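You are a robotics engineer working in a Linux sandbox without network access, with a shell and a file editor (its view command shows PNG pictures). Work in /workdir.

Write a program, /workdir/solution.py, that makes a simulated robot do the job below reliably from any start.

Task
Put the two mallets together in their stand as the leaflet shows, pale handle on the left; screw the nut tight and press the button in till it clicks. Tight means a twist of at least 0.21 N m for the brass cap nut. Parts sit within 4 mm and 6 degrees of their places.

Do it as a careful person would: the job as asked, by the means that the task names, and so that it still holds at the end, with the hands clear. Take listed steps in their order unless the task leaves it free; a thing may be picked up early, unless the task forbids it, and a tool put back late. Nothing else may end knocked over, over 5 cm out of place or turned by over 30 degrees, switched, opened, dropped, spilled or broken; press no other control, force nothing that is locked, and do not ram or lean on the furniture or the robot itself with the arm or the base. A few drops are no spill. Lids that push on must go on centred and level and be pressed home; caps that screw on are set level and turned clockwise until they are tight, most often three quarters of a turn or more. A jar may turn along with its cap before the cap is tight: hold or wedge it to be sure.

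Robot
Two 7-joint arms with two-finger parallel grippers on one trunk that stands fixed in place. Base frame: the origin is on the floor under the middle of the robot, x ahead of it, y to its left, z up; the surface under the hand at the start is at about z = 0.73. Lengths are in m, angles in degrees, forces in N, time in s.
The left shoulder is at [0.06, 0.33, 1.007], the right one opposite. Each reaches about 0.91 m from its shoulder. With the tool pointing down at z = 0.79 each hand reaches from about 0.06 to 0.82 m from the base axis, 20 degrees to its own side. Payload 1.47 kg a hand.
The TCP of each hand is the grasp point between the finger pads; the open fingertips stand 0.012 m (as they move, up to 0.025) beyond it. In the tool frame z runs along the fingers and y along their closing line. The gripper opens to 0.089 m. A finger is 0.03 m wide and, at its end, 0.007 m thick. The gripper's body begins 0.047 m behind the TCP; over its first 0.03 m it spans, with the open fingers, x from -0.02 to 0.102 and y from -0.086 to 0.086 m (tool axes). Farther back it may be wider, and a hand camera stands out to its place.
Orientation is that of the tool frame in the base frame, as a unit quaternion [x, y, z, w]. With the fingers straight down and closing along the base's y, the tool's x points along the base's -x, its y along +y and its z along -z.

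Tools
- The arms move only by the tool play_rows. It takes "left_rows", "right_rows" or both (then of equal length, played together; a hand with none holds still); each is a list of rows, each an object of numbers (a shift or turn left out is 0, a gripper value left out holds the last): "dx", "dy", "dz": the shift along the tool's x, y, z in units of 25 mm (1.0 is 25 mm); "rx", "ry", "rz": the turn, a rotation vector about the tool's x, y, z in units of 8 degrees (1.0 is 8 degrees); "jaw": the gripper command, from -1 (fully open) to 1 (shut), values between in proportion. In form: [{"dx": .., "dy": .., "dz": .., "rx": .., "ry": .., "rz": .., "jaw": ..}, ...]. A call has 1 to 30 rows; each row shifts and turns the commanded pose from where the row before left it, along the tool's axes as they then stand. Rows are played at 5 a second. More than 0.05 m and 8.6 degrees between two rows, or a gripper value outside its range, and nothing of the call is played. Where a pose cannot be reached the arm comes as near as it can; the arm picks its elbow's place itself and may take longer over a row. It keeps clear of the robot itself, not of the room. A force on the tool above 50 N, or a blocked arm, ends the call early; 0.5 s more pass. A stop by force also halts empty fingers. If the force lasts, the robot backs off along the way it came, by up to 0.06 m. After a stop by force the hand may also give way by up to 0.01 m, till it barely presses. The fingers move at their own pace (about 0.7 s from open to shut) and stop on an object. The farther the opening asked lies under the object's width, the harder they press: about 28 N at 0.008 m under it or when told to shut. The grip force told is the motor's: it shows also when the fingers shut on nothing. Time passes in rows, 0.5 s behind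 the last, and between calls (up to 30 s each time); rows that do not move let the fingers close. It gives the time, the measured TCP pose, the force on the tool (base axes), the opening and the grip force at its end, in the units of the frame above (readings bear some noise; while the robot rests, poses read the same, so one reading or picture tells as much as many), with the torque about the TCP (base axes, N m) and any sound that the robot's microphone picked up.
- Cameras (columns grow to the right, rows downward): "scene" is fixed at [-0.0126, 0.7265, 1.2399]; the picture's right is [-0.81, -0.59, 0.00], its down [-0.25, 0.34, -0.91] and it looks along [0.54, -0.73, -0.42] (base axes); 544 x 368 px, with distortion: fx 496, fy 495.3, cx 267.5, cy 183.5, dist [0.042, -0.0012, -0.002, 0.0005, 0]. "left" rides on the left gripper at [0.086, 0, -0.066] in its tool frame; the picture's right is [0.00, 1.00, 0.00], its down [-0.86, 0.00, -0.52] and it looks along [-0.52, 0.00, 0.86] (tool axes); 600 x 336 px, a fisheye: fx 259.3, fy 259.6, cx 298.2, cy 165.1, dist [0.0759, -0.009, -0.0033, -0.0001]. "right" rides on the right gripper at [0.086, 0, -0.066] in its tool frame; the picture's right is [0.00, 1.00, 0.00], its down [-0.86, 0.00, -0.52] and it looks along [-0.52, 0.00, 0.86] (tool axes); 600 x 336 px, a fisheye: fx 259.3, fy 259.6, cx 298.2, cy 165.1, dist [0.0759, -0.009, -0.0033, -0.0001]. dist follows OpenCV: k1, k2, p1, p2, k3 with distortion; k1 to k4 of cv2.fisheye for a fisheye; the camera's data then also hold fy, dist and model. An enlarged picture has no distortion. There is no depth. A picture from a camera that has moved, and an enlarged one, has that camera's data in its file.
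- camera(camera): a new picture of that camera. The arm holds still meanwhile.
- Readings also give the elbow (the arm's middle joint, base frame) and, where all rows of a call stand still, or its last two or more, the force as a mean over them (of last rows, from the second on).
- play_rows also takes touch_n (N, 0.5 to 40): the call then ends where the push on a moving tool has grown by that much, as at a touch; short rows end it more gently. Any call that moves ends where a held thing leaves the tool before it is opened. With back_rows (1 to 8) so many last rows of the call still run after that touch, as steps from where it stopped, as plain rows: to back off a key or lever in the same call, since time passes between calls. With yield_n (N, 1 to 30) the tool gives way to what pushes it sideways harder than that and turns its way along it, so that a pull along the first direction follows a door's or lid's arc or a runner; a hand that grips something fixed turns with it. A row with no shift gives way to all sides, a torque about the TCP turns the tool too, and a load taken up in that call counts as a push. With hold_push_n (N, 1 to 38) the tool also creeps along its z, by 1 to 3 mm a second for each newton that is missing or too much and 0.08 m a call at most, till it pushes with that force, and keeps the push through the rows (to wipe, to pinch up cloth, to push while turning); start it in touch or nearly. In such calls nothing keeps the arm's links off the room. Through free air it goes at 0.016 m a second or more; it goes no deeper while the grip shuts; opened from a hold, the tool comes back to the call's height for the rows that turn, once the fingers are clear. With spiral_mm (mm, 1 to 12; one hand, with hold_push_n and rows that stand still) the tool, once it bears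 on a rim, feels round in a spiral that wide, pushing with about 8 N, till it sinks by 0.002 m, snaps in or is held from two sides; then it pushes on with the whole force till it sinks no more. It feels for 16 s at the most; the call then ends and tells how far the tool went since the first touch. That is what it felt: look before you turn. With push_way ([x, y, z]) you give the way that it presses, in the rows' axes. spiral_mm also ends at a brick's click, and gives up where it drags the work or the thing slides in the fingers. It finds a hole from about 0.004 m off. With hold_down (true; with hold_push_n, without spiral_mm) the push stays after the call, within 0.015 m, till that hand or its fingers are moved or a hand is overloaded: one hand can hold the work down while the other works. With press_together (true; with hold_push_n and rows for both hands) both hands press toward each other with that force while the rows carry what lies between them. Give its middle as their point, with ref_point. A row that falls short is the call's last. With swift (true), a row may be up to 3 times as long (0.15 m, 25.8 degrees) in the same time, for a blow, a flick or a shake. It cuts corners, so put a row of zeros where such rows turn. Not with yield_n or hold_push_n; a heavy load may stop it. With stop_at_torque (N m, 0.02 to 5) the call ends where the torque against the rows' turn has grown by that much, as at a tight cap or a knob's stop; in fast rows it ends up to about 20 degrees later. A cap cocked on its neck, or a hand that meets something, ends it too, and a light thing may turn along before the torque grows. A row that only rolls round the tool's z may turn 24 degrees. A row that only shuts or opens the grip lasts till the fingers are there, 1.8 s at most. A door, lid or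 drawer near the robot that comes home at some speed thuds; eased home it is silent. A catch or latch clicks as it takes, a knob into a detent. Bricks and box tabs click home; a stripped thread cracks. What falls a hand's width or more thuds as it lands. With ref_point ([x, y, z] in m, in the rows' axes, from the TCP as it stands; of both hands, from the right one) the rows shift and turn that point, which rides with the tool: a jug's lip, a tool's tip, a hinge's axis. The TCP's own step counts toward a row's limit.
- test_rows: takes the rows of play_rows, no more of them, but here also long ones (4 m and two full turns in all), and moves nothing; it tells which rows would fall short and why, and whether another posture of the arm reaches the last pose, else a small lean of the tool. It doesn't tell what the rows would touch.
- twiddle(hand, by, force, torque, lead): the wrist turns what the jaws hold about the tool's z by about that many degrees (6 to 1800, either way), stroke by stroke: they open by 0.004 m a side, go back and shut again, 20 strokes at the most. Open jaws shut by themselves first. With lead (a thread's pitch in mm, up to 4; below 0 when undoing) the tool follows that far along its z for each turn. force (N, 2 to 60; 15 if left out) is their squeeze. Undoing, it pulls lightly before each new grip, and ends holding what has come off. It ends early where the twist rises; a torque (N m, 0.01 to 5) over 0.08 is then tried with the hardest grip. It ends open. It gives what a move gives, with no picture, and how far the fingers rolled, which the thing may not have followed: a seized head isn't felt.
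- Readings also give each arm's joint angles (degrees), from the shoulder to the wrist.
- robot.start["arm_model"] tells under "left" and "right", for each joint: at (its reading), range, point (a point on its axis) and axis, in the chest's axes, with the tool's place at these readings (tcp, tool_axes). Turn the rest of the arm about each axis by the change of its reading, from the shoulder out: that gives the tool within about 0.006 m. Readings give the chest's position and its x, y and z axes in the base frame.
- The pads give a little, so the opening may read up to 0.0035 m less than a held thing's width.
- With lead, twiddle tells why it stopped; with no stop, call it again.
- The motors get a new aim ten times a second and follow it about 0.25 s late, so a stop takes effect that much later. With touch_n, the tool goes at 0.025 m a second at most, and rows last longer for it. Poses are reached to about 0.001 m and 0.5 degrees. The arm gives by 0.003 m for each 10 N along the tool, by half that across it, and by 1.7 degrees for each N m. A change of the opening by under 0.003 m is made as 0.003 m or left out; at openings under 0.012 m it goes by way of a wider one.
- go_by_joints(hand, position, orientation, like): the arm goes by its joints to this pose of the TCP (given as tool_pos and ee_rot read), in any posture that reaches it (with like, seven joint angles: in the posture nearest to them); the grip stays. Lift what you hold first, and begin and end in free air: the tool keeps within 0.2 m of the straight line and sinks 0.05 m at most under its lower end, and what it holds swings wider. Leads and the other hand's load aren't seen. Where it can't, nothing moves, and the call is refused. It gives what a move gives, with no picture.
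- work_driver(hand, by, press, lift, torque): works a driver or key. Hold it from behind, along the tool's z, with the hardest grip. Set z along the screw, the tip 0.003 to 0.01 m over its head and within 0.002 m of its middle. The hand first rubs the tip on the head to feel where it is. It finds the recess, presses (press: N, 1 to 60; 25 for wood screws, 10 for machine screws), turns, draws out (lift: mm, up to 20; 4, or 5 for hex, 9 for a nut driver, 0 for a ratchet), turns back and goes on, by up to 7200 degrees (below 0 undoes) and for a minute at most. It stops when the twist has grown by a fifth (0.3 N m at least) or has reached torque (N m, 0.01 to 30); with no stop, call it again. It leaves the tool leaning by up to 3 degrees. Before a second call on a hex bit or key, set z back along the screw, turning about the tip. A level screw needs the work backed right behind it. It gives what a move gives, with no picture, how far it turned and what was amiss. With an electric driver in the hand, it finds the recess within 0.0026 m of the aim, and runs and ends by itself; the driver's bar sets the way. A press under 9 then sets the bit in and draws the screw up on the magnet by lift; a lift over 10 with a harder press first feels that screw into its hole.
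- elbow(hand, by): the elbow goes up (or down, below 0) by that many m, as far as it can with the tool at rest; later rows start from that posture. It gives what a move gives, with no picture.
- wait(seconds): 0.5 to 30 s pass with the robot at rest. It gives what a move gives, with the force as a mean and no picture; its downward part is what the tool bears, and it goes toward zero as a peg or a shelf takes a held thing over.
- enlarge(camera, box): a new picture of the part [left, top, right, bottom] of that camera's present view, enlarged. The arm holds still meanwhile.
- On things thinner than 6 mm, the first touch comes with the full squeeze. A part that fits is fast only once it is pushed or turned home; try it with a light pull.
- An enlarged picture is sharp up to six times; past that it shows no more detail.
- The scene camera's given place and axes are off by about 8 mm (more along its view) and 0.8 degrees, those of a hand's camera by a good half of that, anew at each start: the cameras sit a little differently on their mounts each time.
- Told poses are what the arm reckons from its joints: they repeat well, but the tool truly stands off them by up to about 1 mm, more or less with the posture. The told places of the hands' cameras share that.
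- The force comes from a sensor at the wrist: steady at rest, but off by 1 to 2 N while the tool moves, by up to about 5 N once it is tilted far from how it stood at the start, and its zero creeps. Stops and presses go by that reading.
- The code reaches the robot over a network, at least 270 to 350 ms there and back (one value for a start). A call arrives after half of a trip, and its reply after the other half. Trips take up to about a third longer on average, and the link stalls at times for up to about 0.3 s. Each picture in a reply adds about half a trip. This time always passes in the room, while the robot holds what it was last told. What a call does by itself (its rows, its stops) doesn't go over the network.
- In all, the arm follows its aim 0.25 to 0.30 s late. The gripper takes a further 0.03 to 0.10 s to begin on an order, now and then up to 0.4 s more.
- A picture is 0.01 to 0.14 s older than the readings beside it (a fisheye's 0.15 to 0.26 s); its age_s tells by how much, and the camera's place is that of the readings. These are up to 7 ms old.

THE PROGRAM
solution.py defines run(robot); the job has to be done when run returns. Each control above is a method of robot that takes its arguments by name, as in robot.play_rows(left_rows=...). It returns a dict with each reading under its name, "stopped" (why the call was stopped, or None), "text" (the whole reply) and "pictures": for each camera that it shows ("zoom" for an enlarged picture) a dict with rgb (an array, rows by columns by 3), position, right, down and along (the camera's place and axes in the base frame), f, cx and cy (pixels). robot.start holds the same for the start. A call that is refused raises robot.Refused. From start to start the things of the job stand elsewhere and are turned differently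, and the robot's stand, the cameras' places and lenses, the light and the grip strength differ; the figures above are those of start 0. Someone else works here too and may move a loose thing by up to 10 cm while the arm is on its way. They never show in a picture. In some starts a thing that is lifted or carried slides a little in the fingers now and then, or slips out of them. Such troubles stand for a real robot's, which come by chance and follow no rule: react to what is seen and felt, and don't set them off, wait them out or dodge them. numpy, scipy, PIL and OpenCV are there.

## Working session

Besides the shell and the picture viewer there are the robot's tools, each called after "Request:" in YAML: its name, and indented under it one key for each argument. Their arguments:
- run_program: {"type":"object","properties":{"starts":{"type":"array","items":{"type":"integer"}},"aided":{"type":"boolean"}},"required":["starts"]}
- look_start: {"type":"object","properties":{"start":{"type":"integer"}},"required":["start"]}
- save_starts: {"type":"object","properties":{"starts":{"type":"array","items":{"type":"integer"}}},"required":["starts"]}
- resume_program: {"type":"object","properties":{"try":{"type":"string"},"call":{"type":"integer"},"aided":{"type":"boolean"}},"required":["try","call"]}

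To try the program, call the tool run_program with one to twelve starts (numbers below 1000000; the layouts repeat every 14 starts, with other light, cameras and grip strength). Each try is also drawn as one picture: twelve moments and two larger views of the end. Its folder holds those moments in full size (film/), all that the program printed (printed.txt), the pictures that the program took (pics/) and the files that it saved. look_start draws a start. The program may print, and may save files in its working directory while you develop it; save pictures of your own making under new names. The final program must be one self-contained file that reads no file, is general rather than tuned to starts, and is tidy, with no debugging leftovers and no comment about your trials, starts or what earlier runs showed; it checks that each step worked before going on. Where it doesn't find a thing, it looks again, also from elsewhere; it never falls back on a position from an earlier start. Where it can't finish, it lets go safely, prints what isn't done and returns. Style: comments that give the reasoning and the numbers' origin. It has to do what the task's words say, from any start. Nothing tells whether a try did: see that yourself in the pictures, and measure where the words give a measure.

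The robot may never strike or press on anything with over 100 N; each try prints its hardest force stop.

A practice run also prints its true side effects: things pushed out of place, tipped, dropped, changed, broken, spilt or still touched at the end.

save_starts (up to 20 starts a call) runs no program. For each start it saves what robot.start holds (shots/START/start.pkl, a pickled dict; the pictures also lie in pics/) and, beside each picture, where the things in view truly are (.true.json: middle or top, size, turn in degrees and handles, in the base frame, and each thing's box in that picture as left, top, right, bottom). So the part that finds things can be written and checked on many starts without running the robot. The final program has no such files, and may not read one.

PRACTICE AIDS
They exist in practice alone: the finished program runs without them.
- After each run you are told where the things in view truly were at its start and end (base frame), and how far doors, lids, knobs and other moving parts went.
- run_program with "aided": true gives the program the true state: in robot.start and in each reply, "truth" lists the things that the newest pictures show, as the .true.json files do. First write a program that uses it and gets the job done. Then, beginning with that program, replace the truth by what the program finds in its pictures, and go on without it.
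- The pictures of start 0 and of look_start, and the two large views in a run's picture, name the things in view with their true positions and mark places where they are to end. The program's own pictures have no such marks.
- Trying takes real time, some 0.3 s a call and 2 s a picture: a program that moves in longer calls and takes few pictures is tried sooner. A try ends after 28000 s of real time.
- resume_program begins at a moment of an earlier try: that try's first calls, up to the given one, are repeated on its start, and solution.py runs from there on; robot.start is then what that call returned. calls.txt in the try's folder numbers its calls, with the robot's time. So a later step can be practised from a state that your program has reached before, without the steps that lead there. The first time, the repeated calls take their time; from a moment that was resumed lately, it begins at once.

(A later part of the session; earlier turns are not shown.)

```bash
cd /workdir/dev; ls; wc -l p[0-9][0-9]_*.py; cat ../mk.sh; cat p70_job.py
```

```text
c1.py
c2.py
cache
calib.py
d_drop.py
d_log.py
d_rec.py
d_res.py
d_skew.py
e1.py
e10.py
e2.py
e3.py
e4.py
e5.py
e6.py
e7.py
e8.py
e9.py
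f1.py
fake.py
g1.py
lay.py
mkres.py
mount0.pkl
off.py
old
p05_head.py
p10_geom.py
p20_models.py
p30_view.py
p40_arm.py
p50_bench.py
p60_plan.py
p70_job.py
s1.py
s2.py
sub.py
t1.py
t10.py
t11.py
t12.py
t13.py
t14.py
t15.py
t2.py
t20.py
t21.py
t22.py
t23.py
t24.py
t25.py
t26.py
t27.py
t28.py
t29.py
t3.py
t30.py
t31.py
t32.py
t33.py
t34.py
t35.py
t36.py
t37.py
t38.py
t4.py
t40.py
t41.py
t42.py
t43.py
t44.py
t45.py
t46.py
t5.py
t6.py
v.py
x_go.py
xlib.py
    11 p05_head.py
   211 p10_geom.py
    88 p20_models.py
   274 p30_view.py
   383 p40_arm.py
   335 p50_bench.py
   180 p60_plan.py
   623 p70_job.py
  2105 total
#!/bin/bash
cd /workdir/dev; cat p[0-9][0-9]_*.py "$@" > ../solution.py; python3 -m py_compile ../solution.py


# ---------------------------------------------------------------------------
# The job
# ---------------------------------------------------------------------------
# A step of the leaflet: the part, the handle that it belongs to, and three heights over that handle's butt (mm):
# of the part's foot when it is home, when it first meets the handle, and when the fingers let go of it.
Step = namedtuple("Step", "part handle home meets let_go")

TIGHT = 0.3             # N m: the 0.21 asked for, and a margin for the wrist's reading
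LEAD = 1.25             # mm a turn: the M8 thread of the stud
SHOWS = 0.7             # the least mark for a part that is expected in a place; an empty place gets under 0.3
TRIES = 12              # setbacks in any one step before the job is given up


class NotFound(Setback):
    """A part is nowhere to be seen."""


class Job:
    def __init__(self, robot):
        self.bench = bench = Bench()
        readings = dict(robot.start)
        self.left, self.right = self.arms = [Arm(robot, side, readings, bench) for side in ("left", "right")]
        self.left.other, self.right.other = self.right, self.left
        pale, brown = bench.pale, bench.brown
        # The leaflet's order. The nut rests 2 mm deep on the stud until it is turned; the button's peg goes in
        # loosely by 5 mm and is pressed from there.
        self.steps = [Step(pale, pale, 0, 42, 0), Step(brown, brown, 0, 42, 0),
                      Step(bench.ferrules[0], pale, 120, 208, 120), Step(bench.ferrules[1], brown, 120, 180, 120),
                      Step(bench.head, pale, 134, 208, 134), Step(bench.nut, pale, 209, 218, 216),
                      Step(bench.cross, brown, 134, 180, 134), Step(bench.button, brown, 167, 180, 174)]
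        self.mounted, self.done = set(), set()      # the parts that are in the stand, and those that are home too
        self.leans = {pale: np.eye(4), brown: np.eye(4)}    # how each handle has moved from standing straight
        self.calibrated, self.stocks = False, 0

    # --- where things belong
    def straight(self, handle, height=0):
        """The pose of a part with its foot that high (mm) on a handle that stands straight in its hole.

        The pale handle's hole is the left one, toward +y; the cross head lies along the stand."""
        side = 1 if handle is self.bench.pale else -1
        return self.bench.stand.pose @ shift([0, side * HOLE_SPACING / 2, HOLE_FLOOR + height * MM]) @ turn(Z, 90)

    def stack(self, handle):
        """The steps whose parts are mounted: the handle's own, and those of what is on it."""
        return [step for step in self.steps if step.handle is handle and step.part in self.mounted]

    def to_do(self):
        return [step for step in self.steps if step.part not in self.done]

    def on_axis(self, step, height):
        return self.leans[step.handle] @ self.straight(step.handle, height)

    def askew(self, step):
        """The turn (degrees) of the cross head out of the stand's line, if it is over 4 of the 6 allowed; else 0."""
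        yaw = wrap(heading(step.part.pose[:3, 0]) - heading(self.straight(step.handle)[:3, 0]), 180)
        return yaw if step.part is self.bench.cross and abs(yaw) > 4 else 0

    def is_home(self, step):
        return abs((inv(self.on_axis(step, step.home)) @ step.part.pose)[2, 3]) < 2.5 * MM and not self.askew(step)

    def seat(self, step):
        part, bench = step.part, self.bench
        tip = apply(self.on_axis(step, 0), step.handle.shape.hull[:, 2].max() * Z)
        # On the pale handle a bore has to be lifted over the stud too, which stands 10 mm above the tenon.
        rise = (step.meets - step.let_go + 10 * (step.meets == 208)) * MM
        return Seat(part, self.on_axis(step, step.let_go), rise, None if part is step.handle else tip,
                    7 * MM if part is bench.button else None, tip[2], exact=True, coaxial=part is bench.nut)

    # --- looking
    def survey(self):
        """Find the stand and the leaflet, and calibrate each hand's camera on the stand."""
        bench, views = self.bench, []
        self.right.rest()
        for x, y in ((0.62, 0.12), (0.57, 0.3), (0.62, -0.1), (0.72, 0.1)):
            views.append(overlook(self.left, np.array([x, y, TABLE])))
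            bench.find(bench.stand, views, np.arange(-30, 31, 6))
            bench.find_leaflet(views)
            if bench.stand.pose is not None and bench.leaflet.pose is not None:
                break
        else:
            raise Setback("the stand or its leaflet was not seen")
        # With the leaflet known, all else is lower than 0.1 m.
        bench.set_clutter(np.full(bench.bare.shape, 0.1))
        poses = []
        for arm in self.arms:
            arm.other.rest()
            views = [overlook(arm, bench.stand.middle), *circle_stand(arm, bench)]
            poses.append(bench.calibrate(arm.camera, views))
        bench.stand.pose = blend(*poses, 0.5)
        bench.stand.pose[2, 3] = TABLE
        self.calibrated = True

    def take_stock(self):
        """Look over the whole table, find every loose thing afresh, and map what else is there."""
        bench, views = self.bench, []
        loose = [part for part in bench.parts if part not in self.mounted]
        # At first all parts are laid out the usual way up; one that was lost sight of since may lie anyhow.
        fallen = [part for part in loose if part.pose is None and self.stocks]
        # Each time from 25 mm further round, so that nothing stays hidden behind a finger or a handle.
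        foot = bench.stand.pose[:3, 3] + apply(turn(Z, 135 * self.stocks), 25 * MM * X) * bool(self.stocks)
        self.stocks += 1
        # The second round is only for parts that the first did not show.
        for points in ([(-0.1, -0.45), (-0.12, -0.15), (0.06, -0.2), (0.04, 0.05), (-0.1, 0.28)],
                       [(-0.16, 0.05), (0.1, 0.3), (0.15, -0.05), (0.05, -0.45), (-0.16, -0.3)]):
            for point in foot + np.pad(points, ((0, 0), (0, 1))):
                arm = self.left if point[1] > 0 else self.right
                arm.other.rest()
                arm.grip(FULL_GAP)
                with contextlib.suppress(Setback):
                    views.append(overlook(arm, point))
            bench.find_parts(loose, views, fallen)
            missing = [part for part in loose if part.pose is None]
            if not missing:
                break
            fallen += missing
        bench.find_leaflet(views)
        bench.map_clutter(views)

    def measure_stack(self, arm, handle):
        """See how a handle leans in its hole, and how high its uppermost part sits. Returns whether that part shows."""
        steps = self.stack(handle)
        # The nut and the button can stand anywhere between two heights, so they say nothing about the handle.
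        last, firm = steps[-1], [s for s in steps if s.let_go == s.home]
        tip = apply(handle.pose, handle.shape.hull[:, 2].max() * Z) + 28 * MM * np.vstack([np.eye(3), -np.eye(3)])
        view = arm.photo(np.vstack([tip, *(s.part.points() for s in (firm[-1], last) if s.part is not handle)]))
        others = self.bench.known([s.part for s in firm]) + ([Placed(arm.load.shape, arm.pose @ arm.load_pose)] if arm.load else [])
        straight = [Placed(s.part.shape, self.straight(handle, s.home)) for s in firm]

        def lean(v):
            return about(self.straight(handle, 20)[:3, 3], nudge(v))

        # The hole leaves the handle 1.5 degrees of play each way. The shifts take up the camera's own error,
        # which the load shares; more than 4 mm of it is a mismatch.
        crossed = any(s.part is self.bench.cross for s in firm)
        starts = [(0, 0, 0, a, b, 0) for a in (0, -1.1, 1.1) for b in (0, -1.1, 1.1)]
        starts += [(0, 0, 0, 0, 0, yaw) for yaw in range(-88, 90, 8) if crossed and not arm.load]
        fits = [fit([view], straight, lean, (0.7, 0.7, 0.5, 1, 1, 3 if crossed else 0.01), 2 * MM, others, s) for s in starts]
        v, support = max(fits, key=lambda f: f[1].sum() + f[1][-1] - np.maximum(np.abs(f[0][:3]) - 4, 0).sum())
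        placed = [Placed(t.shape, lean(v) @ t.pose) for t in straight]
        if last not in firm:
            others = [t for t in others if t is not last.part]
            home = Placed(last.part.shape, lean(v) @ self.straight(handle, last.home))
            (up,), edges = max((fit([view], [home], lambda u: shift(u[0] * MM * home.pose[:3, 2]), [3], 1.5 * MM, others + placed, [u])
                                for u in range(0, last.let_go - last.home + 2, 2)), key=lambda f: f[1][0])
            placed, support = [*placed, Placed(home.shape, home.pose @ shift(up * MM * Z))], [*support, *edges]
        marks = [mark(view.colour_share(t, others + [o for o in placed if o is not t]), edges) for t, edges in zip(placed, support)]
        # A load may hide all but the handle's tip, and then that is all that matters. The nut and the button
        # may have toppled where they stood, so that a good deal of their colour is there all the same.
        if (max(marks) if arm.load else marks[-1]) < (SHOWS if last in firm else SURE):
            return False
        self.leans[handle] = lean(v)
        for step, t in zip(steps, placed):
            step.part.pose = t.pose
        return True

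    def inspect(self):
        """Look at the stand from the front, and count as mounted, or as home, only what shows so."""
        # The part that went astray may have dropped into its place.
        for step in self.to_do()[:1]:
            if step.part.pose is None:
                self.mount(step, step.home)
        if not self.mounted:
            return
        arm, point = self.left, self.bench.stand.pose[:3, 3] + 0.17 * Z
        options = list(itertools.product((0.26, 0.3, 0.34), range(-45, 31, 15), (55, 45, 35)))
        # Each time from another side, so that one misleading glint or shadow does not settle the matter.
        side = (-15, 0, -30, 15)[self.stocks % 4]
        arm.other.rest()
        arm.grip(FULL_GAP)
        arm.go_to_one_of([arm.viewpoint(point, distance, bearing, tilt, 0) for distance, bearing, tilt in options],
                         np.array([10 * distance + abs(bearing - side) / 30 - tilt / 15 for distance, bearing, tilt in options]))
        for handle in (self.bench.pale, self.bench.brown):
            for step in self.stack(handle)[::-1]:
                if self.measure_stack(arm, handle):
                    self.done -= {s.part for s in self.stack(handle) if not self.is_home(s)}
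                    break
                self.unmount(step)

    def mount(self, step, height):
        step.part.pose = self.on_axis(step, height)
        self.mounted.add(step.part)

    def unmount(self, step):
        step.part.pose, self.leans[step.handle] = None, np.eye(4)
        self.mounted.discard(step.part)
        self.done.discard(step.part)

    def measure_load(self, arm):
        """See how the part lies in the fingers: it can have slid along the pads, or swung between them.
        Returns whether it lies about as was thought."""
        part, tool = arm.load, arm.pose
        pose, pivot = tool @ arm.load_pose, (fingertip(part.width) - 8 * MM) * Z
        view = arm.photo(apply(pose, part.shape.hull * 1.3 - 0.3 * part.shape.middle))

        def move(v):
            return tool @ about(pivot, nudge(v)) @ inv(tool)

        fits = []
        for far, swing in ((0, 0), (4, 7), (9, 16)):
            starts = {(x, 0, z, 0, ry, 0) for x in (-far, 0, far) for z in (-far, 0, far) for ry in (-swing, 0, swing)}
            fits += [fit([view], [Placed(part.shape, pose)], move, (3, 1, 3, 0.3, 4, 0.3), 2.5 * MM, self.mounted, s) for s in starts]
            v, support = max(fits, key=lambda f: f[1][0])
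            # With most of its edges in place, no other pose can match better.
            if support[0] > 0.7:
                break
        if mark(view.colour_share(Placed(part.shape, move(v) @ pose), self.mounted), support[0]) < SHOWS:
            raise Setback(f"the {part.name} cannot be made out in the fingers")
        arm.load_pose = inv(tool) @ move(v) @ pose
        return norm(v[:3]) < 5 and norm(v[3:]) < 5

    # --- taking and putting
    def holds(self, arm):
        """The pads give by up to 3.5 mm; any other opening means that the part is gone, or is held askew."""
        return -6 * MM < arm.gap - arm.load.width < 3 * MM

    def check_hold(self, arm):
        if not self.holds(arm):
            raise Setback(f"the fingers are {arm.gap / MM:.0f} mm apart on the {arm.load.name}")

    def reach_for(self, part, plan):
        """Bring the open fingers round the part. Returns the pose over it from which they came down."""
        arm = plan.arm
        arm.other.rest()
        arm.grip(part.width + OPENING)
        arm.travel(plan.way[0], plan.posture)
        # Someone may have moved it meanwhile, so look again from close by.
        view = arm.photo(apply(part.pose, part.shape.hull * 1.5 - 0.5 * part.shape.middle))
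        score, pose = self.bench.examine(part, [view], part.pose, 12 * MM)
        if score < SURE:
            self.bench.let_downs.append((part, part.middle))
            part.pose = None
            raise Setback(f"the {part.name} is not where it was seen")
        way = pose @ inv(part.pose) @ plan.way
        part.pose = pose
        arm.slide(way[0])
        if arm.feel(way[-1], touch_n=5) and arm.pose[2, 3] > way[-1][2, 3] + 1.5 * MM:
            raise Setback(f"the fingers met something on their way to the {part.name}")
        arm.settle(way[-1], np.zeros(3))
        return way[0]

    def take(self, part, plan):
        part.tried.append(plan.grasp)
        arm, above = plan.arm, self.reach_for(part, plan)
        arm.grip(0)
        arm.load, arm.load_pose, arm.origin, part.pose = part, inv(plan.grasp), part.pose, None
        if not self.holds(arm):
            gap = arm.gap
            self.let_go(arm, above[2, 3] - arm.pose[2, 3])
            raise Setback(f"the fingers shut to {gap / MM:.0f} mm on the {part.name}")
        arm.slide(above)
< truncated lines 344-427 >
...art not in self.mounted]
        poses = [s.part.pose for s in earlier]
        for s in earlier:
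            s.part.pose = self.on_axis(s, s.home)
        try:
            yield
        finally:
            for s, pose in zip(earlier, poses):
                s.part.pose = pose

    # --- the steps
    def bring(self, arm, step):
        """Bring the load onto its handle, or into its hole, as far as it goes by itself."""
        part, depth = step.part, (step.meets - step.let_go) * MM
        # A part that has slid on by 40 mm drops the rest of the way, and the button's peg stays upright once it
        # is 2 mm in. The nut has only its first thread to go onto.
        play = 2.5 * MM if part is self.bench.nut else 4 * MM
        # A picture tells distance worst, and would err in the same way again: later tries aim nearer and farther.
        for farther in (0, 1.2 * MM, -1.2 * MM, 0):
            seat = self.seat(step)
            goal = self.present(arm, seat)
            if part is not step.handle:
                # If the load hides the handle after all, the lean that was last seen has to do.
                self.measure_stack(arm, step.handle)
                goal = self.on_axis(step, step.let_go) @ inv(seat.pose) @ goal
            sight = unit((goal[:3, 3] - apply(goal @ inv(arm.load_pose), EYE)) * [1, 1, 0])
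            short = self.lower(arm, shift(farther * sight) @ goal, depth + 4 * MM, 7 * MM)
            if part is not self.bench.nut and 1.5 * MM < short < depth + 3 * MM:
                # It binds, or rests on a chamfer: push it on, giving way to the sides.
                arm.press(8, 25, yield_n=2)
                self.check_hold(arm)
            if part is self.bench.button:
                # A peg that has met the rim gives way in the fingers, and then seems to be in.
                with contextlib.suppress(Setback):
                    self.measure_load(arm)
            if np.isfinite(short):
                short = (arm.pose @ arm.load_pose)[2, 3] - goal[2, 3]
            if -5 * MM < short < play:
                return
            arm.slide(shift((seat.rise + HOVER - max(short, -6 * MM)) * goal[:3, 2]) @ arm.pose)
            self.check_hold(arm)
        raise Setback(f"the {part.name} does not go into its place")

    def leave(self, arm, step):
        """Let go of the part, and see that it stays on its handle."""
        arm.load = None
        self.mount(step, step.let_go)
        arm.grip(step.part.width + OPENING)
        arm.rise(lift_over(arm.pose, self.seat(step).top + 25 * MM))
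        if not self.measure_stack(arm, step.handle):
            raise Setback(f"the {step.part.name} does not show in its place")

    def straighten(self, step):
        """Turn the cross head on its handle until it lies along the stand."""
        part = step.part

        def way_on(plan):
            turns = [about(part.middle, turn(Z, -share * self.askew(step))) for share in np.linspace(0, 1, 6)]
            return np.array([[T @ plan.way[-1] for T in turns] + [turns[-1] @ pose for pose in plan.way[-2::-1]]])

        plan = next((plan for plan in takings(self.arms, part.pose, self.seat(step))
                     if np.isfinite(best_way(plan.arm, way_on(plan), part.width + OPENING, ignore=[part])[0])), None)
        if plan is None:
            raise NoWay(f"no hand has room to turn the {part.name}")
        self.reach_for(part, plan)
        plan.arm.grip(0)
        plan.arm.slide(about(part.middle, turn(Z, -self.askew(step))) @ plan.arm.pose)
        self.leave(plan.arm, step)

    def steady(self, arm, handle):
        """Take the handle by its waist, 88 mm over the butt: it would turn along with the nut."""
        waist = apply(handle.pose, 88 * MM * Z)
        options = list(itertools.product(range(-60, 61, 10), (77, 68, 85, 60), (0, 180)))
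        ways = np.array([[shift(waist) @ leaning(arm.bearing(waist) + side, tilt) @ turn(Z, roll) @ shift(-back * MM * Z)
                          for back in (70, 50, 30, 10)] for side, tilt, roll in options])
        cost, i, posture = best_way(arm, ways, 50 * MM, np.array([abs(tilt - 77) / 20 for _, tilt, _ in options]), beside=arm.other.q)
        if not np.isfinite(cost):
            raise Setback(f"the {arm.side} hand cannot get at the {handle.name}")
        arm.grip(50 * MM)
        arm.travel(ways[i, 0], posture)
        arm.way_back = ways[i, 0]
        if arm.feel(ways[i, -1], touch_n=5):
            raise Setback(f"the fingers met something on their way to the {handle.name}")
        arm.settle(ways[i, -1], np.zeros(3))
        arm.grip(0)
        if not 20 * MM < arm.gap < 34 * MM:
            raise Setback(f"the {handle.name} is not between the fingers")

    def stop_steadying(self, arm):
        if arm.way_back is not None:
            arm.grip(50 * MM)
            arm.slide(arm.way_back)
            arm.way_back = None

    def screw_nut(self, step, plan):
        """Set the nut on the stud, unless it is there already, and turn it until it is tight."""
        nut, arm = step.part, plan.arm
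        if nut in self.mounted:
            self.reach_for(nut, plan)
            self.steady(arm.other, step.handle)
            # It may have jammed on its way, so ease it first.
            turns, foot = [-120, 480], nut.pose[:3, 3]
        else:
            self.take(nut, plan)
            self.present(arm, self.seat(step))
            self.steady(arm.other, step.handle)
            self.bring(arm, step)
            turns, foot = [360], (arm.pose @ arm.load_pose)[:3, 3]
            arm.load = None
            self.mount(step, step.let_go)
        # After a first turn the nut stays on by itself. The fingers then go down to just over the head, from
        # where they reach the nut on all of its seven turns.
        low = arm.pose[:3, 3] + self.on_axis(step, step.home)[:3, 3] - foot
        for by in turns + [900] * 4:
            why = arm.call("twiddle", hand=arm.side, by=by, force=15, torque=TIGHT, lead=np.sign(by) * LEAD)["stopped"]
            if by > 0:
                if why:
                    break
                arm.slide(shift(low - arm.pose[:3, 3]) @ arm.pose)
        if "torque asked for" not in (why or ""):
            raise Setback(f"the nut did not get tight: {why or 'it turns on and on'}")
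        self.stop_steadying(arm.other)
        self.leave(arm, step)

    def touch(self, part, spot, onward, ignore=()):
        """Set the shut fingertips down on a spot of the part's top, in a posture from which they can go on by
        the vector `onward`. Returns the arm, and the pose from which it came down."""
        options = list(itertools.product(EVERY_YAW, (0, 10, 20, 30, 45), (0, 90, -90)))
        tools = np.array([leaning(yaw, tilt) @ turn(Z, roll) for yaw, tilt, roll in options])
        # A leaning tool bears on the lower edge of its tips, which are 32 by 14 mm.
        bearing = np.c_[np.sign(np.round(tools[:, 2, :2], 3)) * (-13 * MM, -5 * MM), [fingertip(0)] * len(tools)]
        ways = np.array([[shift(spot + off) @ tool @ shift(-edge) for off in (30 * MM * Z, 6 * MM * Z, -4 * MM * Z, onward)]
                         for tool, edge in zip(tools, bearing)])
        # Their length helps with a part that rolls under them.
        costs = np.array([tilt / 10 + abs(roll) / 45 for _, tilt, roll in options]) + 2 * np.abs(tools[:, :3, 1] @ unit(onward))
        (cost, i, posture), arm = min(((best_way(arm, ways, 0, costs, [part, *ignore]), arm) for arm in self.arms),
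                                      key=lambda f: f[0][0] + 0.5 * f[1].at_rest())
        if not np.isfinite(cost):
            raise NoWay(f"no fingertips reach the {part.name}")
        arm.other.rest()
        arm.grip(0)
        arm.travel(ways[i, 0], posture)
        arm.settle(ways[i, 1], np.zeros(3))
        if not arm.feel(ways[i, 2], 1.5 * MM, touch_n=2.5):
            raise Setback(f"the fingertips did not meet the {part.name}")
        return arm, ways[i, 0]

    def draw_out(self, part):
        """Draw a part that the fingers cannot get round 30 mm toward open room, by its top."""
        points, steps = part.points(), np.array([turn(Z, yaw)[:3, 0] for yaw in EVERY_YAW[::2]]) * 30 * MM
        room = sum(self.bench.clearance(points + share * steps[:, None], [part]).min(1) for share in (0.3, 0.6, 1))
        spots = free_spots(self.bench, self.arms, part, 1) or [self.bench.MIDDLE]
        liking = room + 0.3 * steps @ unit((spots[0] - part.middle) * [1, 1, 0])
        # A little chance keeps a pull that did not help from being made over and over.
        order = np.argsort(self.left.random.normal(-liking, 3 * MM))
        crown = points[points[:, 2] > points[:, 2].max() - 1.5 * MM]
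        # If there is no room over its middle, there may be over its leading edge.
        for step, ahead in itertools.product(steps[order[:5]], (0, 0.8)):
            with contextlib.suppress(NoWay):
                arm, above = self.touch(part, crown.mean(0) + ahead * (crown[(crown @ step).argmax()] - crown.mean(0)), step)
                part.pose = None
                arm.feel(shift(step) @ arm.pose, 3 * MM, hold_push_n=4, push_way=arm.down())
                arm.rise(40 * MM)
                return arm.slide(shift(step + 10 * MM * Z) @ above)

    def press_button(self, step):
        """Press the button with the shut fingertips, harder and harder, until it clicks."""
        crown = apply(step.part.pose, step.part.shape.hull[:, 2].max() * Z)
        arm, above = self.touch(step.part, crown, -9 * MM * Z, [self.bench.cross, step.handle])
        heard = any(arm.press(newtons, 10).get("heard") for newtons in (8, 15, 22, 30, 38))
        # The rows count from the commanded pose, which the pressing has left up to 30 mm too deep.
        arm.rise(40 * MM)
        arm.slide(shift(10 * MM * Z) @ above)
        arm.grip(FULL_GAP)
        if not self.measure_stack(arm, step.handle) or not (heard or self.is_home(step)):
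            raise Setback("the button did not click home")

    def do(self, step):
        bench, part = self.bench, step.part
        if part.pose is None:
            raise NotFound(f"the {part.name} was not found")
        if part not in self.mounted or part is bench.nut:
            plan = self.prepare(step)
            if not np.isfinite(plan.cost):
                if part not in self.mounted:
                    self.draw_out(part)
                raise Setback(f"no arm could take the {part.name} as it lay")
            if part is bench.nut:
                self.screw_nut(step, plan)
            else:
                self.take(part, plan)
                self.bring(plan.arm, step)
                self.leave(plan.arm, step)
        if self.askew(step):
            self.straighten(step)
        if part is bench.button:
            self.press_button(step)
        if not self.is_home(step):
            raise Setback(f"the {part.name} does not sit as it should")
        self.done.add(part)

    # --- after a setback
    def withdraw(self, arm):
        """Open fingers that have nothing to carry, and rise until hand and load are clear of everything."""
        if arm.load and not self.holds(arm):
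            # Fingers that have lost their part on its way down a handle shut on that handle.
            on_handle = any(h.distance(apply(arm.pose, fingertip(arm.gap) * Z)) < 3 * MM for h in self.bench.cradles if h in self.mounted)
            if on_handle or arm.gap < 3 * MM:
                arm.load = None
        self.stop_steadying(arm)
        if not arm.load and arm.reading("gripper_force") > 5:
            arm.grip(arm.gap + 2 * OPENING)
        poses = np.array([shift(up * Z) @ arm.pose for up in np.arange(0, 0.16, 0.01)])
        clear = arm.hand_room(poses, arm.gap, arm.load_points(), 10 * MM) >= 0
        if not clear[0]:
            arm.slide(poses[clear.argmax() or -1])

    def put_back(self, arm):
        """Lay the load down by feel, as it may lie anyhow in the fingers: where it was taken, or on a free spot."""
        part, grasp = arm.load, inv(arm.load_pose)
        spots = [shift(spot) @ turn(Z, yaw) @ resting(part.shape, lie) for lie in part.lies
                 for spot in free_spots(self.bench, self.arms, part) for yaw in range(0, 360, 90)]
        arm.other.rest()
        for place in [arm.origin] + spots:
            seat = Seat(part, shift(15 * MM * Z) @ place, rise=20 * MM)
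            cost, i, posture = best_placing(arm, seat, grasp, beside=arm.other.q)
            if np.isfinite(cost):
                arm.travel(seat.ways(grasp)[i, 0], posture)
                return self.put_here(arm)
        raise Setback(f"there is no place to put the {part.name} down")

    def put_here(self, arm):
        height = arm.pose[2, 3]
        arm.feel(shift((TABLE - height) * Z) @ arm.pose, 3 * MM, touch_n=4)
        self.let_go(arm, height - arm.pose[2, 3])

    def free_hands(self):
        # Fingers that have just lost their part need a moment to shut.
        self.left.call("wait", seconds=1)
        for arm in self.arms:
            self.withdraw(arm)
        for arm in self.arms:
            if arm.load:
                self.put_back(arm)

    # --- the whole
    def attempt(self):
        """Go on from whatever state the bench is in, until the job is done or something goes wrong."""
        if self.stocks:
            self.free_hands()
            self.inspect()
        elif not self.calibrated:
            self.survey()
        if any(step.part not in self.mounted for step in self.steps):
            self.take_stock()
        # A part that lies close to the stand may be out of reach once the handles stand: move it beforehand.
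        for step in self.steps[4:] if not self.mounted else ():
            if step.part.pose is not None and step.part is not self.bench.nut:
                self.prepare(step, functools.partial(self.as_before, step))
        for step in self.to_do():
            self.do(step)
        self.inspect()
        if self.to_do():
            raise Setback(f"the {self.to_do()[0].part.name} did not stay in its place")

    def run(self):
        setbacks = Counter()
        while max(setbacks.values(), default=0) < TRIES:
            try:
                self.attempt()
                break
            except Setback as setback:
                print(f"Setback: {setback}.")
                # A search takes in the whole table, each time from other places; four of them are enough.
                setbacks[len(self.done)] += 3 if isinstance(setback, NotFound) else 1
        with contextlib.suppress(Setback):
            self.free_hands()
        for arm in self.arms:
            with contextlib.suppress(Setback):
                if arm.load:
                    self.put_here(arm)
                arm.rest()
        missing = [step.part.name for step in self.to_do()]
        print(f"Not done: {', '.join(missing)}." if missing else "Both mallets stand assembled; the nut is tight, the button in.")


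def run(robot):
    Job(robot).run()
```

```bash
cd /workdir/dev; cat p05_head.py p40_arm.py
```

```text
"""Put two mallets together in their stand, as the leaflet shows.

The pale handle goes into the left hole and gets a ferrule, the dark head and the brass cap nut; the brown handle
goes into the right hole and gets a ferrule, the cross head and the button.

All things are found in the hand cameras' pictures: first by colour and silhouette, then to about 0.5 mm by fitting
a model of the thing to the picture's edges. The stand serves to calibrate both cameras. Each part is looked at again
before it is gripped, measured in the fingers, lowered by feel onto its handle as that handle really leans, and seen
in its place afterwards. When any of this fails, the hands are freed, the table is searched afresh, and the job goes
on from the state that the pictures show.
"""


# ---------------------------------------------------------------------------
# The arms
# ---------------------------------------------------------------------------
# With the wrist bent back toward its stop at -95 degrees, go_by_joints may refuse or swing the elbow far out.
# So over the last 60 degrees the arm is led by rows.
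BENT_BACK = np.radians(-35)


class Setback(Exception):
    """A step did not go as planned; the message tells what was seen or felt."""


class NoWay(Setback):
    """An arm cannot get to where it should go; it has touched nothing."""


class Chain:
    """An arm's kinematics, from the model that the robot gives. Joint angles are in radians."""

    def __init__(self, start, side):
        model, chest = start["arm_model"][side], shift(start["chest position"])
        chest[:3, :3] = Rotation.from_matrix(np.transpose(start["chest axes"])).as_matrix()
        self.at, (self.low, self.high) = np.radians(model["at"]), np.radians(model["range"]).T
        self.points, self.axes = apply(chest, model["point"]), unit(model["axis"]) @ chest[:3, :3].T
        self.tool = chest @ shift(model["tcp"])
        self.tool[:3, :3] = chest[:3, :3] @ Rotation.from_matrix(np.transpose(model["tool_axes"])).as_matrix()
        # The elbow is straight at 23 degrees; the arm itself stops short of that, so stay 15 degrees off.
        self.low[3] = np.radians(38)
        self.low[[4, 5, 6]] += np.radians(8)
        self.high[[3, 4, 5, 6]] -= np.radians(8)
        # First guesses for the inverse: postures with the elbow up and the hand over the table.
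        guesses = np.radians(np.random.default_rng(0).uniform(
            (-80, -60, 0, 40, -165, -85, -165), (80, 80, 0, 170, 165, 165, 165), (150000, 7)))
        poses = self.forward(guesses)[0]
        useful = (poses[:, 0, 3] > 0.3) & (np.abs(poses[:, 2, 3] - TABLE - 0.2) < 0.25) & (poses[:, 2, 2] < 0.2)
        self.guesses, self.tree = guesses[useful], cKDTree(self.key(poses[useful]))

    @staticmethod
    def key(poses):
        return np.c_[poses[:, :3, 3], 0.15 * poses[:, :3, 0], 0.25 * poses[:, :3, 2]]

    def forward(self, q):
        """For a stack of postures: the tool poses, and a point on each joint's axis with that axis."""
        R, t, points, axes = np.eye(3), np.zeros(3), [], []
        for j in range(7):
            points.append(np.broadcast_to(R @ self.points[j] + t, (len(q), 3)))
            axes.append(np.broadcast_to(R @ self.axes[j], (len(q), 3)))
            K, a = np.cross(np.eye(3), self.axes[j]), (q[:, j] - self.at[j])[:, None, None]
            R = R @ (np.eye(3) + np.sin(a) * K + (1 - np.cos(a)) * (K @ K))
            t = points[-1] - R @ self.points[j]
        T = np.tile(np.eye(4), (len(q), 1, 1))
        T[:, :3, :3], T[:, :3, 3] = R, t
        return T @ self.tool, np.stack(points, 1), np.stack(axes, 1)

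    def jacobian(self, q):
        """The tool poses, and how each joint moves the tool; a radian of turn counts as 0.3 m."""
        T, points, axes = self.forward(q)
        return T, np.concatenate([np.cross(axes, T[:, None, :3, 3] - points), 0.3 * axes], 2)

    def solve(self, poses, q, rounds=24):
        """Postures near q for a stack of poses (damped least squares), and which of them get there."""
        for i in range(rounds):
            T, J = self.jacobian(q)
            twist = Rotation.from_matrix(poses[:, :3, :3] @ T[:, :3, :3].transpose(0, 2, 1)).as_rotvec()
            error = np.c_[poses[:, :3, 3] - T[:, :3, 3], 0.3 * twist]
            # The spare freedom is spent on keeping the elbow up.
            drift = -0.4 * q * np.eye(7)[2] * (i < rounds - 6)
            wanted = error - (drift[:, None] @ J)[:, 0]
            move = drift + (J @ np.linalg.solve(J.transpose(0, 2, 1) @ J + 2e-4 * np.eye(6), wanted[..., None]))[..., 0]
            q = np.clip(q + move / np.maximum(1, np.abs(move).max(1, keepdims=True) / 0.35), self.low, self.high)
        return q, np.linalg.norm(error, axis=1) < 0.7 * MM

    def ease(self, q):
        """How readily the tool moves in its stiffest direction (m a radian), over the least that will do: the
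        robot refuses ways that pass below 0.01, close to a singular posture, and 0.018 leaves a margin."""
        return np.linalg.svd(self.jacobian(q)[1], compute_uv=False)[:, -1] / 0.018

    def strain(self, q):
        """How ill a posture lends itself to straight moves: near a stop, or near a singular one."""
        stop, ease = np.degrees(np.minimum(q - self.low, self.high - q)), self.ease(q)
        return np.where(ease < 1, np.inf, np.exp(-stop / 10).sum(1) + np.exp(1 - ease) + 0.3 * np.abs(q[:, 2]))

    def links(self, q):
        """Balls (centres and radii) that cover the arm from the shoulder to the flange."""
        T, points, _ = self.forward(q)
        line = np.stack([points[:, 1], points[:, 3], points[:, 5], apply(T, [-0.247 * Z])[:, 0], apply(T, [-0.19 * Z])[:, 0]], 1)
        balls = [(line[:, i] + s * (line[:, i + 1] - line[:, i]), radius)
                 for i, (count, radius) in enumerate(((4, 0.08), (8, 0.07), (3, 0.058), (3, 0.048)))
                 for s in np.linspace(0, 1, count)]
        return np.stack([b[0] for b in balls], 1), np.array([b[1] for b in balls])


class Arm:
    def __init__(self, robot, side, readings, bench):
        self.robot, self.side, self.readings, self.bench = robot, side, readings, bench
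        self.chain = Chain(robot.start, side)
        self.camera = Camera(robot.start["pictures"][side], self.pose)
        self.outward, self.random = 1 if side == "left" else -1, np.random.default_rng(0)
        self.load = self.load_pose = None       # the part in the fingers, and its pose in the tool frame
        self.origin = None                      # the pose from which that part was taken
        self.other = self.way_back = None       # the other arm; the pose to which a steadying hand withdraws

    # --- readings
    def call(self, control, **arguments):
        try:
            return self.note(getattr(self.robot, control)(**arguments))
        except self.robot.Refused as refusal:
            raise Setback(f"the {self.side} arm refused a call: {refusal}")

    def note(self, reply):
        self.readings.update({k: v for k, v in reply.items() if k.startswith(("left_", "right_"))})
        if self.load and f"({self.side} hand): the held thing left" in (reply.get("stopped") or ""):
            part, self.load = self.load, None
            raise Setback(f"the {part.name} slipped out of the fingers")
        return reply

    def reading(self, name):
        return self.readings[f"{self.side}_{name}"]

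    @property
    def pose(self):
        T = shift(self.reading("tool_pos"))
        T[:3, :3] = Rotation.from_quat(self.reading("ee_rot")).as_matrix()
        return T

    @property
    def q(self):
        return np.radians(self.reading("joint angles"))

    @property
    def gap(self):
        return self.reading("finger_gap")

    def photo(self, points=None):
        """An enlarged picture of these points; without points, of the widest square."""
        size = self.camera.lens.size
        low, high = (size - size[1]) / 2, (size + size[1]) / 2
        if points is not None:
            pixels = self.camera.lens.project(apply(inv(self.pose @ self.camera.seat @ self.camera.mount), points))
            middle = np.clip((pixels.min(0) + pixels.max(0)) / 2, 50, size - 50)
            half = np.clip(np.ptp(pixels, axis=0).max() / 2 + 8, 50, size[1] / 2)
            low, high = np.maximum(middle - half, 0), np.minimum(middle + half, size)
        reply = self.call("enlarge", camera=self.side, box=[int(v) for v in (*low, *high)])
        return View(reply["pictures"]["zoom"], self.camera, self.pose, self.gap)

    # --- plain moves
    def play(self, rows, **options):
        return self.call("play_rows", **{f"{self.side}_rows": rows}, **options)

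    def follow(self, way, **options):
        """Move from the pose that is read now through these. Returns why the move was stopped, or None."""
        # Rows count in 25 mm and 8 degrees.
        rows = [dict(zip(("dx", "dy", "dz", "rx", "ry", "rz"), map(float, np.r_[T[:3, 3] / 0.025, rotvec(T) / 8])))
                for T in (inv(a) @ b for a, b in zip([self.pose, *way], way))]
        for i in range(0, len(rows), 30):
            if stopped := self.play(rows[i:i + 30], **options)["stopped"]:
                return stopped
        return None

    def feel(self, target, step=20 * MM, **options):
        """A straight move in rows of that length. Returns why it was stopped, or None."""
        start = self.pose
        far, degrees = norm(target[:3, 3] - start[:3, 3]), norm(rotvec(inv(start) @ target))
        count = max(1, int(np.ceil(max(far / step, degrees / 2))))
        return self.follow([blend(start, target, (i + 1) / count) for i in range(count)], **options)

    def slide(self, target):
        """A straight move that should meet nothing.

        A stop takes 0.25 s, and across the tool each mm adds 7 N. Watching for a touch keeps the tool to 25 mm a
        second, so a mishap ends at about 55 N. One stop alone may come of a load that is being taken off the tool."""
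        if self.feel(target, touch_n=12) and self.feel(target, 2 * MM, touch_n=8):
            raise Setback(f"the {self.side} hand has run into something")

    def rise(self, height):
        self.slide(shift(height * Z) @ self.pose)

    def settle(self, target, point):
        """Correct until `point` (tool frame) is within 0.5 mm of its aim; a move alone scatters by 1 mm."""
        for _ in range(4):
            if norm(apply(self.pose, point) - apply(target, point)) < 0.5 * MM:
                return
            self.slide(target)
        if norm(apply(self.pose, point) - apply(target, point)) > 2.5 * MM:
            raise Setback(f"the {self.side} arm falls short of its aim")

    def grip(self, gap):
        if abs(gap - self.gap) > 2 * MM:
            self.play([{"jaw": float(np.clip(1 - 2 * gap / FULL_GAP, -1, 1))}])

    def down(self):
        return [float(v) for v in self.pose[:3, :3].T @ -Z]

    def press(self, newtons, rows, **options):
        """Push straight down with that force for so many rows."""
        return self.play([{}] * rows, hold_push_n=newtons, push_way=self.down(), **options)

    # --- room
    def hand_room(self, poses, gap, load=None, spare=0.0, ignore=()):
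        """Room (see Bench.room) around the hand at each pose; `load` is points that ride with it."""
        points, radii = hand_skin(round(gap / MM))
        if load is not None:
            points, radii = np.vstack([points, load]), np.r_[radii, np.zeros(len(load))]
        spare = np.broadcast_to(spare, len(poses))[:, None]
        return np.concatenate([self.bench.room(apply(poses[i:i + 100], points), radii + spare[i:i + 100], ignore)
                               for i in range(0, len(poses), 100)])

    def balls(self, q):
        """Balls that cover the arm, the gripper and the camera."""
        centres, radii = self.chain.links(q)
        hand = np.array([(0, 0, 5), (0, 35, -45), (0, -35, -45), (0, 0, -100), (0, 0, -150), (92, 0, -84)]) * MM
        return (np.concatenate([centres, apply(self.chain.forward(q)[0], hand)], 1),
                np.r_[radii, np.array([32, 42, 42, 62, 55, 30]) * MM])

    def arm_room(self, q, beside=None):
        """Room around the arm's links in each posture, with the other arm in the posture `beside`."""
        room = self.bench.room(*self.chain.links(q))
        if beside is not None:
            (mine, radii), (theirs, their_radii) = self.balls(q), self.other.balls(beside[None])
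            apart = np.linalg.norm(mine[:, :, None] - theirs[0], axis=3) - radii[:, None] - their_radii
            room = np.minimum(room, apart.min((1, 2)) / (30 * MM))
        return room

    def postures(self, ways, beside=None):
        """For each way (tool poses passed in straight moves): the best posture at its first pose, and a cost."""
        ways, tries = np.array(ways), 4
        q = self.chain.guesses[self.chain.tree.query(self.chain.key(ways[:, 0]), tries)[1].ravel()]
        ways, cost = np.repeat(ways, tries, 0), np.zeros(len(q))
        for k in range(ways.shape[1]):
            alive = np.flatnonzero(np.isfinite(cost))
            if not len(alive):
                break
            solved, reached = self.chain.solve(ways[alive, k], q[alive], 12 if k else 24)
            room = self.arm_room(solved, beside)
            # A joint that has to swing far on so short a way would make the arm flip over.
            reached &= (room >= 0) & ((k == 0) | (np.abs(solved - q[alive]).max(1) < np.radians(45)))
            cost[alive] = np.where(reached, np.maximum(cost[alive], self.chain.strain(solved) + 1 - room), np.inf)
            q[alive] = solved
            if k == 0:
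                first = q.copy()
        # A wrist that stays near the middle of its ranges needs no wide swings from one job to the next.
        cost = (cost + 0.12 * np.abs(first[:, [4, 6]]).sum(1)).reshape(-1, tries)
        pick = cost.argmin(1)
        return first.reshape(-1, tries, 7)[np.arange(len(pick)), pick], cost.min(1)

    # --- long moves
    def load_points(self):
        return None if self.load is None else apply(self.load_pose, self.load.shape.hull)

    def route(self, goal, shunned, count, spare):
        """Postures that lead to `goal` in straight joint moves, by way of some of `count` random ones, or None.

        The hand keeps `spare` more room than usual on its way, and the arm keeps off the `shunned` postures."""
        start = self.q
        # The hand stays off the robot's body, and a load, which may slip, well over the table.
        least_x = min(self.bench.front() + 0.09 if self.load else 0.42, *self.chain.forward(np.array([start, goal]))[0][:, 0, 3] - 0.01)

        # An arm that begins nearer to something than it should has 25 degrees in which to get clear.
        owed = 1.2 * min(self.arm_room(start[None], self.other.q)[0], 0)

        def free(q):
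            poses, left = self.chain.forward(q)[0], np.maximum(1 - np.degrees(np.abs(q - start).max(1)) / 25, 0)
            # The hand may leave and arrive close to things, but has to gain 2 mm of room with each degree.
            on = np.degrees(np.minimum(np.abs(q - start).max(1), np.abs(q - goal).max(1)))
            clear = (self.arm_room(q, self.other.q) >= owed * left) & (self.chain.ease(q) >= np.minimum(on / 15, 1))
            for posture in shunned:
                clear &= np.degrees(np.abs(q - posture).max(1)) > np.minimum(on, 12)
            if clear.any():
                clear &= self.hand_room(poses, self.gap, self.load_points(), np.minimum(on * 2 * MM, spare)) >= 0
            return (clear | (on < 1.5)) & (poses[:, 0, 3] > least_x)

        # Waypoints lie about the direct way, mostly higher and drawn in; the first ones just lift the hand off.
        lifts = np.radians([(0, -up, 0, bend, 0, 0, 0) for up in (8, 18) for bend in (0, 15)])
        scatter = np.radians(self.random.normal((0, -15, 0, 12, 0, 0, 0), (15, 15, 0, 18, 40, 25, 25), (count, 7)))
        nodes = start + np.outer(np.clip(self.random.uniform(-0.5, 1.5, count), 0, 1), goal - start)
        nodes = np.vstack([start + lifts, goal + lifts, nodes + scatter * self.random.uniform(0.2, 1.2, (count, 1))])
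        nodes = np.clip(nodes, self.chain.low, self.chain.high)
        nodes = np.vstack([start, goal, nodes[free(nodes)]])
        length = np.linalg.norm((nodes[:, None] - nodes) * (2, 2, 1, 2, 1, 1, 0.5), axis=2) + 0.4
        if self.load:
            # A load is carried no higher than it need be: 0.1 m too high counts as a radian of detour.
            heights = self.chain.forward(nodes)[0][:, 2, 3]
            length += 10 * np.maximum(heights - heights[:2].max(), 0)
        # Only the legs of the shortest way are tested, until one is found that is free all along.
        passed = set()
        while len(passed) < 60:
            total, before = shortest_path(length, indices=0, return_predecessors=True)
            if not np.isfinite(total[1]):
                break
            path = [1]
            while path[0] != 0:
                path.insert(0, before[path[0]])
            for a, b in (leg for leg in zip(path, path[1:]) if leg not in passed):
                if not free(np.linspace(nodes[a], nodes[b], int(np.degrees(np.abs(nodes[a] - nodes[b]).max()) / 2) + 2)).all():
                    length[a, b] = length[b, a] = np.inf
                    break
                passed.add((a, b))
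            else:
                return nodes[path]
        return None

    def swing(self, posture, pose):
        """One straight move of the joints. Returns False if the robot refuses it."""
        if posture[5] < BENT_BACK - 0.01:
            # A row may go 50 mm and 8.6 degrees; the model's error needs some of that.
            way = self.chain.forward(np.linspace(self.q, posture, 41))[0]
            longest = max(max(norm(T[:3, 3]) / 0.035, norm(rotvec(T)) / 6) for T in np.linalg.inv(way[:-1]) @ way[1:])
            way = self.chain.forward(np.linspace(self.q, posture, int(40 * longest) + 2))[0]
            stopped = self.follow([*way[1:-1], pose])
        else:
            try:
                stopped = self.note(self.robot.go_by_joints(
                    hand=self.side, position=pose[:3, 3].tolist(), like=np.degrees(posture).tolist(),
                    orientation=Rotation.from_matrix(pose[:3, :3]).as_quat().tolist()))["stopped"]
            except self.robot.Refused:
                return False
        if stopped:
            raise Setback(f"the {self.side} arm was {stopped}")
        return True

    def travel(self, pose, posture):
        """Go to the pose by the joints, in legs so short that the robot takes each of them straight."""
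        shunned = []
        for count, spare in ((30, 25 * MM), (60, 25 * MM), (60, 15 * MM), (90, 6 * MM)):
            path = self.route(posture, shunned, count * (2 if self.load else 1), spare)
            if path is None:
                continue
            legs = []
            for a, b in zip(path, path[1:]):
                shares = np.linspace(0, 1, int(np.abs((b - a)[:6]).max() / np.radians(70)) + 2)[1:]
                if b[5] < BENT_BACK < a[5]:
                    shares = np.sort([*shares, (BENT_BACK - a[5]) / (b[5] - a[5])])
                legs += [a + share * (b - a) for share in shares]
            for q, T in zip(legs, [*self.chain.forward(np.array(legs))[0][:-1], pose]):
                if not self.swing(q, T):
                    shunned.append((self.q + q) / 2)
                    break
                if np.abs(self.q - q).max() > np.radians(50 if T is pose else 20):
                    # The robot has chosen another posture, for which the rest of the way was not tested.
                    break
            else:
                return
        raise NoWay(f"the {self.side} arm finds no free way")

    def go_to_one_of(self, poses, costs):
        """Travel to the cheapest of the poses that is within reach and has room."""
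        poses = np.array(poses)
        q, strain = self.postures(poses[:, None], self.other.q)
        costs = costs + strain + 0.1 * np.abs(q - self.q).sum(1)
        roomy = (i for i in np.argsort(costs)[:np.isfinite(costs).sum()]
                 if self.hand_room(poses[i:i + 1], self.gap, self.load_points(), 15 * MM)[0] >= 0)
        for i in itertools.islice(roomy, 3):
            with contextlib.suppress(NoWay):
                return self.travel(poses[i], q[i])
        raise NoWay(f"the {self.side} arm cannot get to where it should wait or look from")

    def rest_pose(self):
        """Drawn back to its own side, high, and out of the other arm's way."""
        return shift([0.36, 0.36 * self.outward, TABLE + 0.33]) @ leaning(0, 20)

    def at_rest(self):
        return norm(self.pose[:3, 3] - self.rest_pose()[:3, 3]) < 0.01

    def rest(self):
        if not self.at_rest():
            self.go_to_one_of([self.rest_pose()], 0)

    def viewpoint(self, point, distance, bearing, tilt, roll):
        """The tool pose from which the camera faces `point`, `tilt` off the vertical toward `bearing`.

        With no roll the fingers show on the robot's side of the picture."""
        camera = turn(Z, bearing) @ turn(Y, -tilt) @ turn(X, 180) @ turn(Z, 90 + roll) @ shift(-distance * Z)
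        return shift(point) @ camera @ inv(self.camera.seat)

    def bearing(self, point):
        return heading(point - self.chain.points[0])


def leaning(bearing, tilt):
    """The tool pointing `tilt` off straight down toward `bearing`, with its camera on the upper side."""
    return turn(Z, bearing) @ turn(Y, -tilt) @ turn(X, 180)
```

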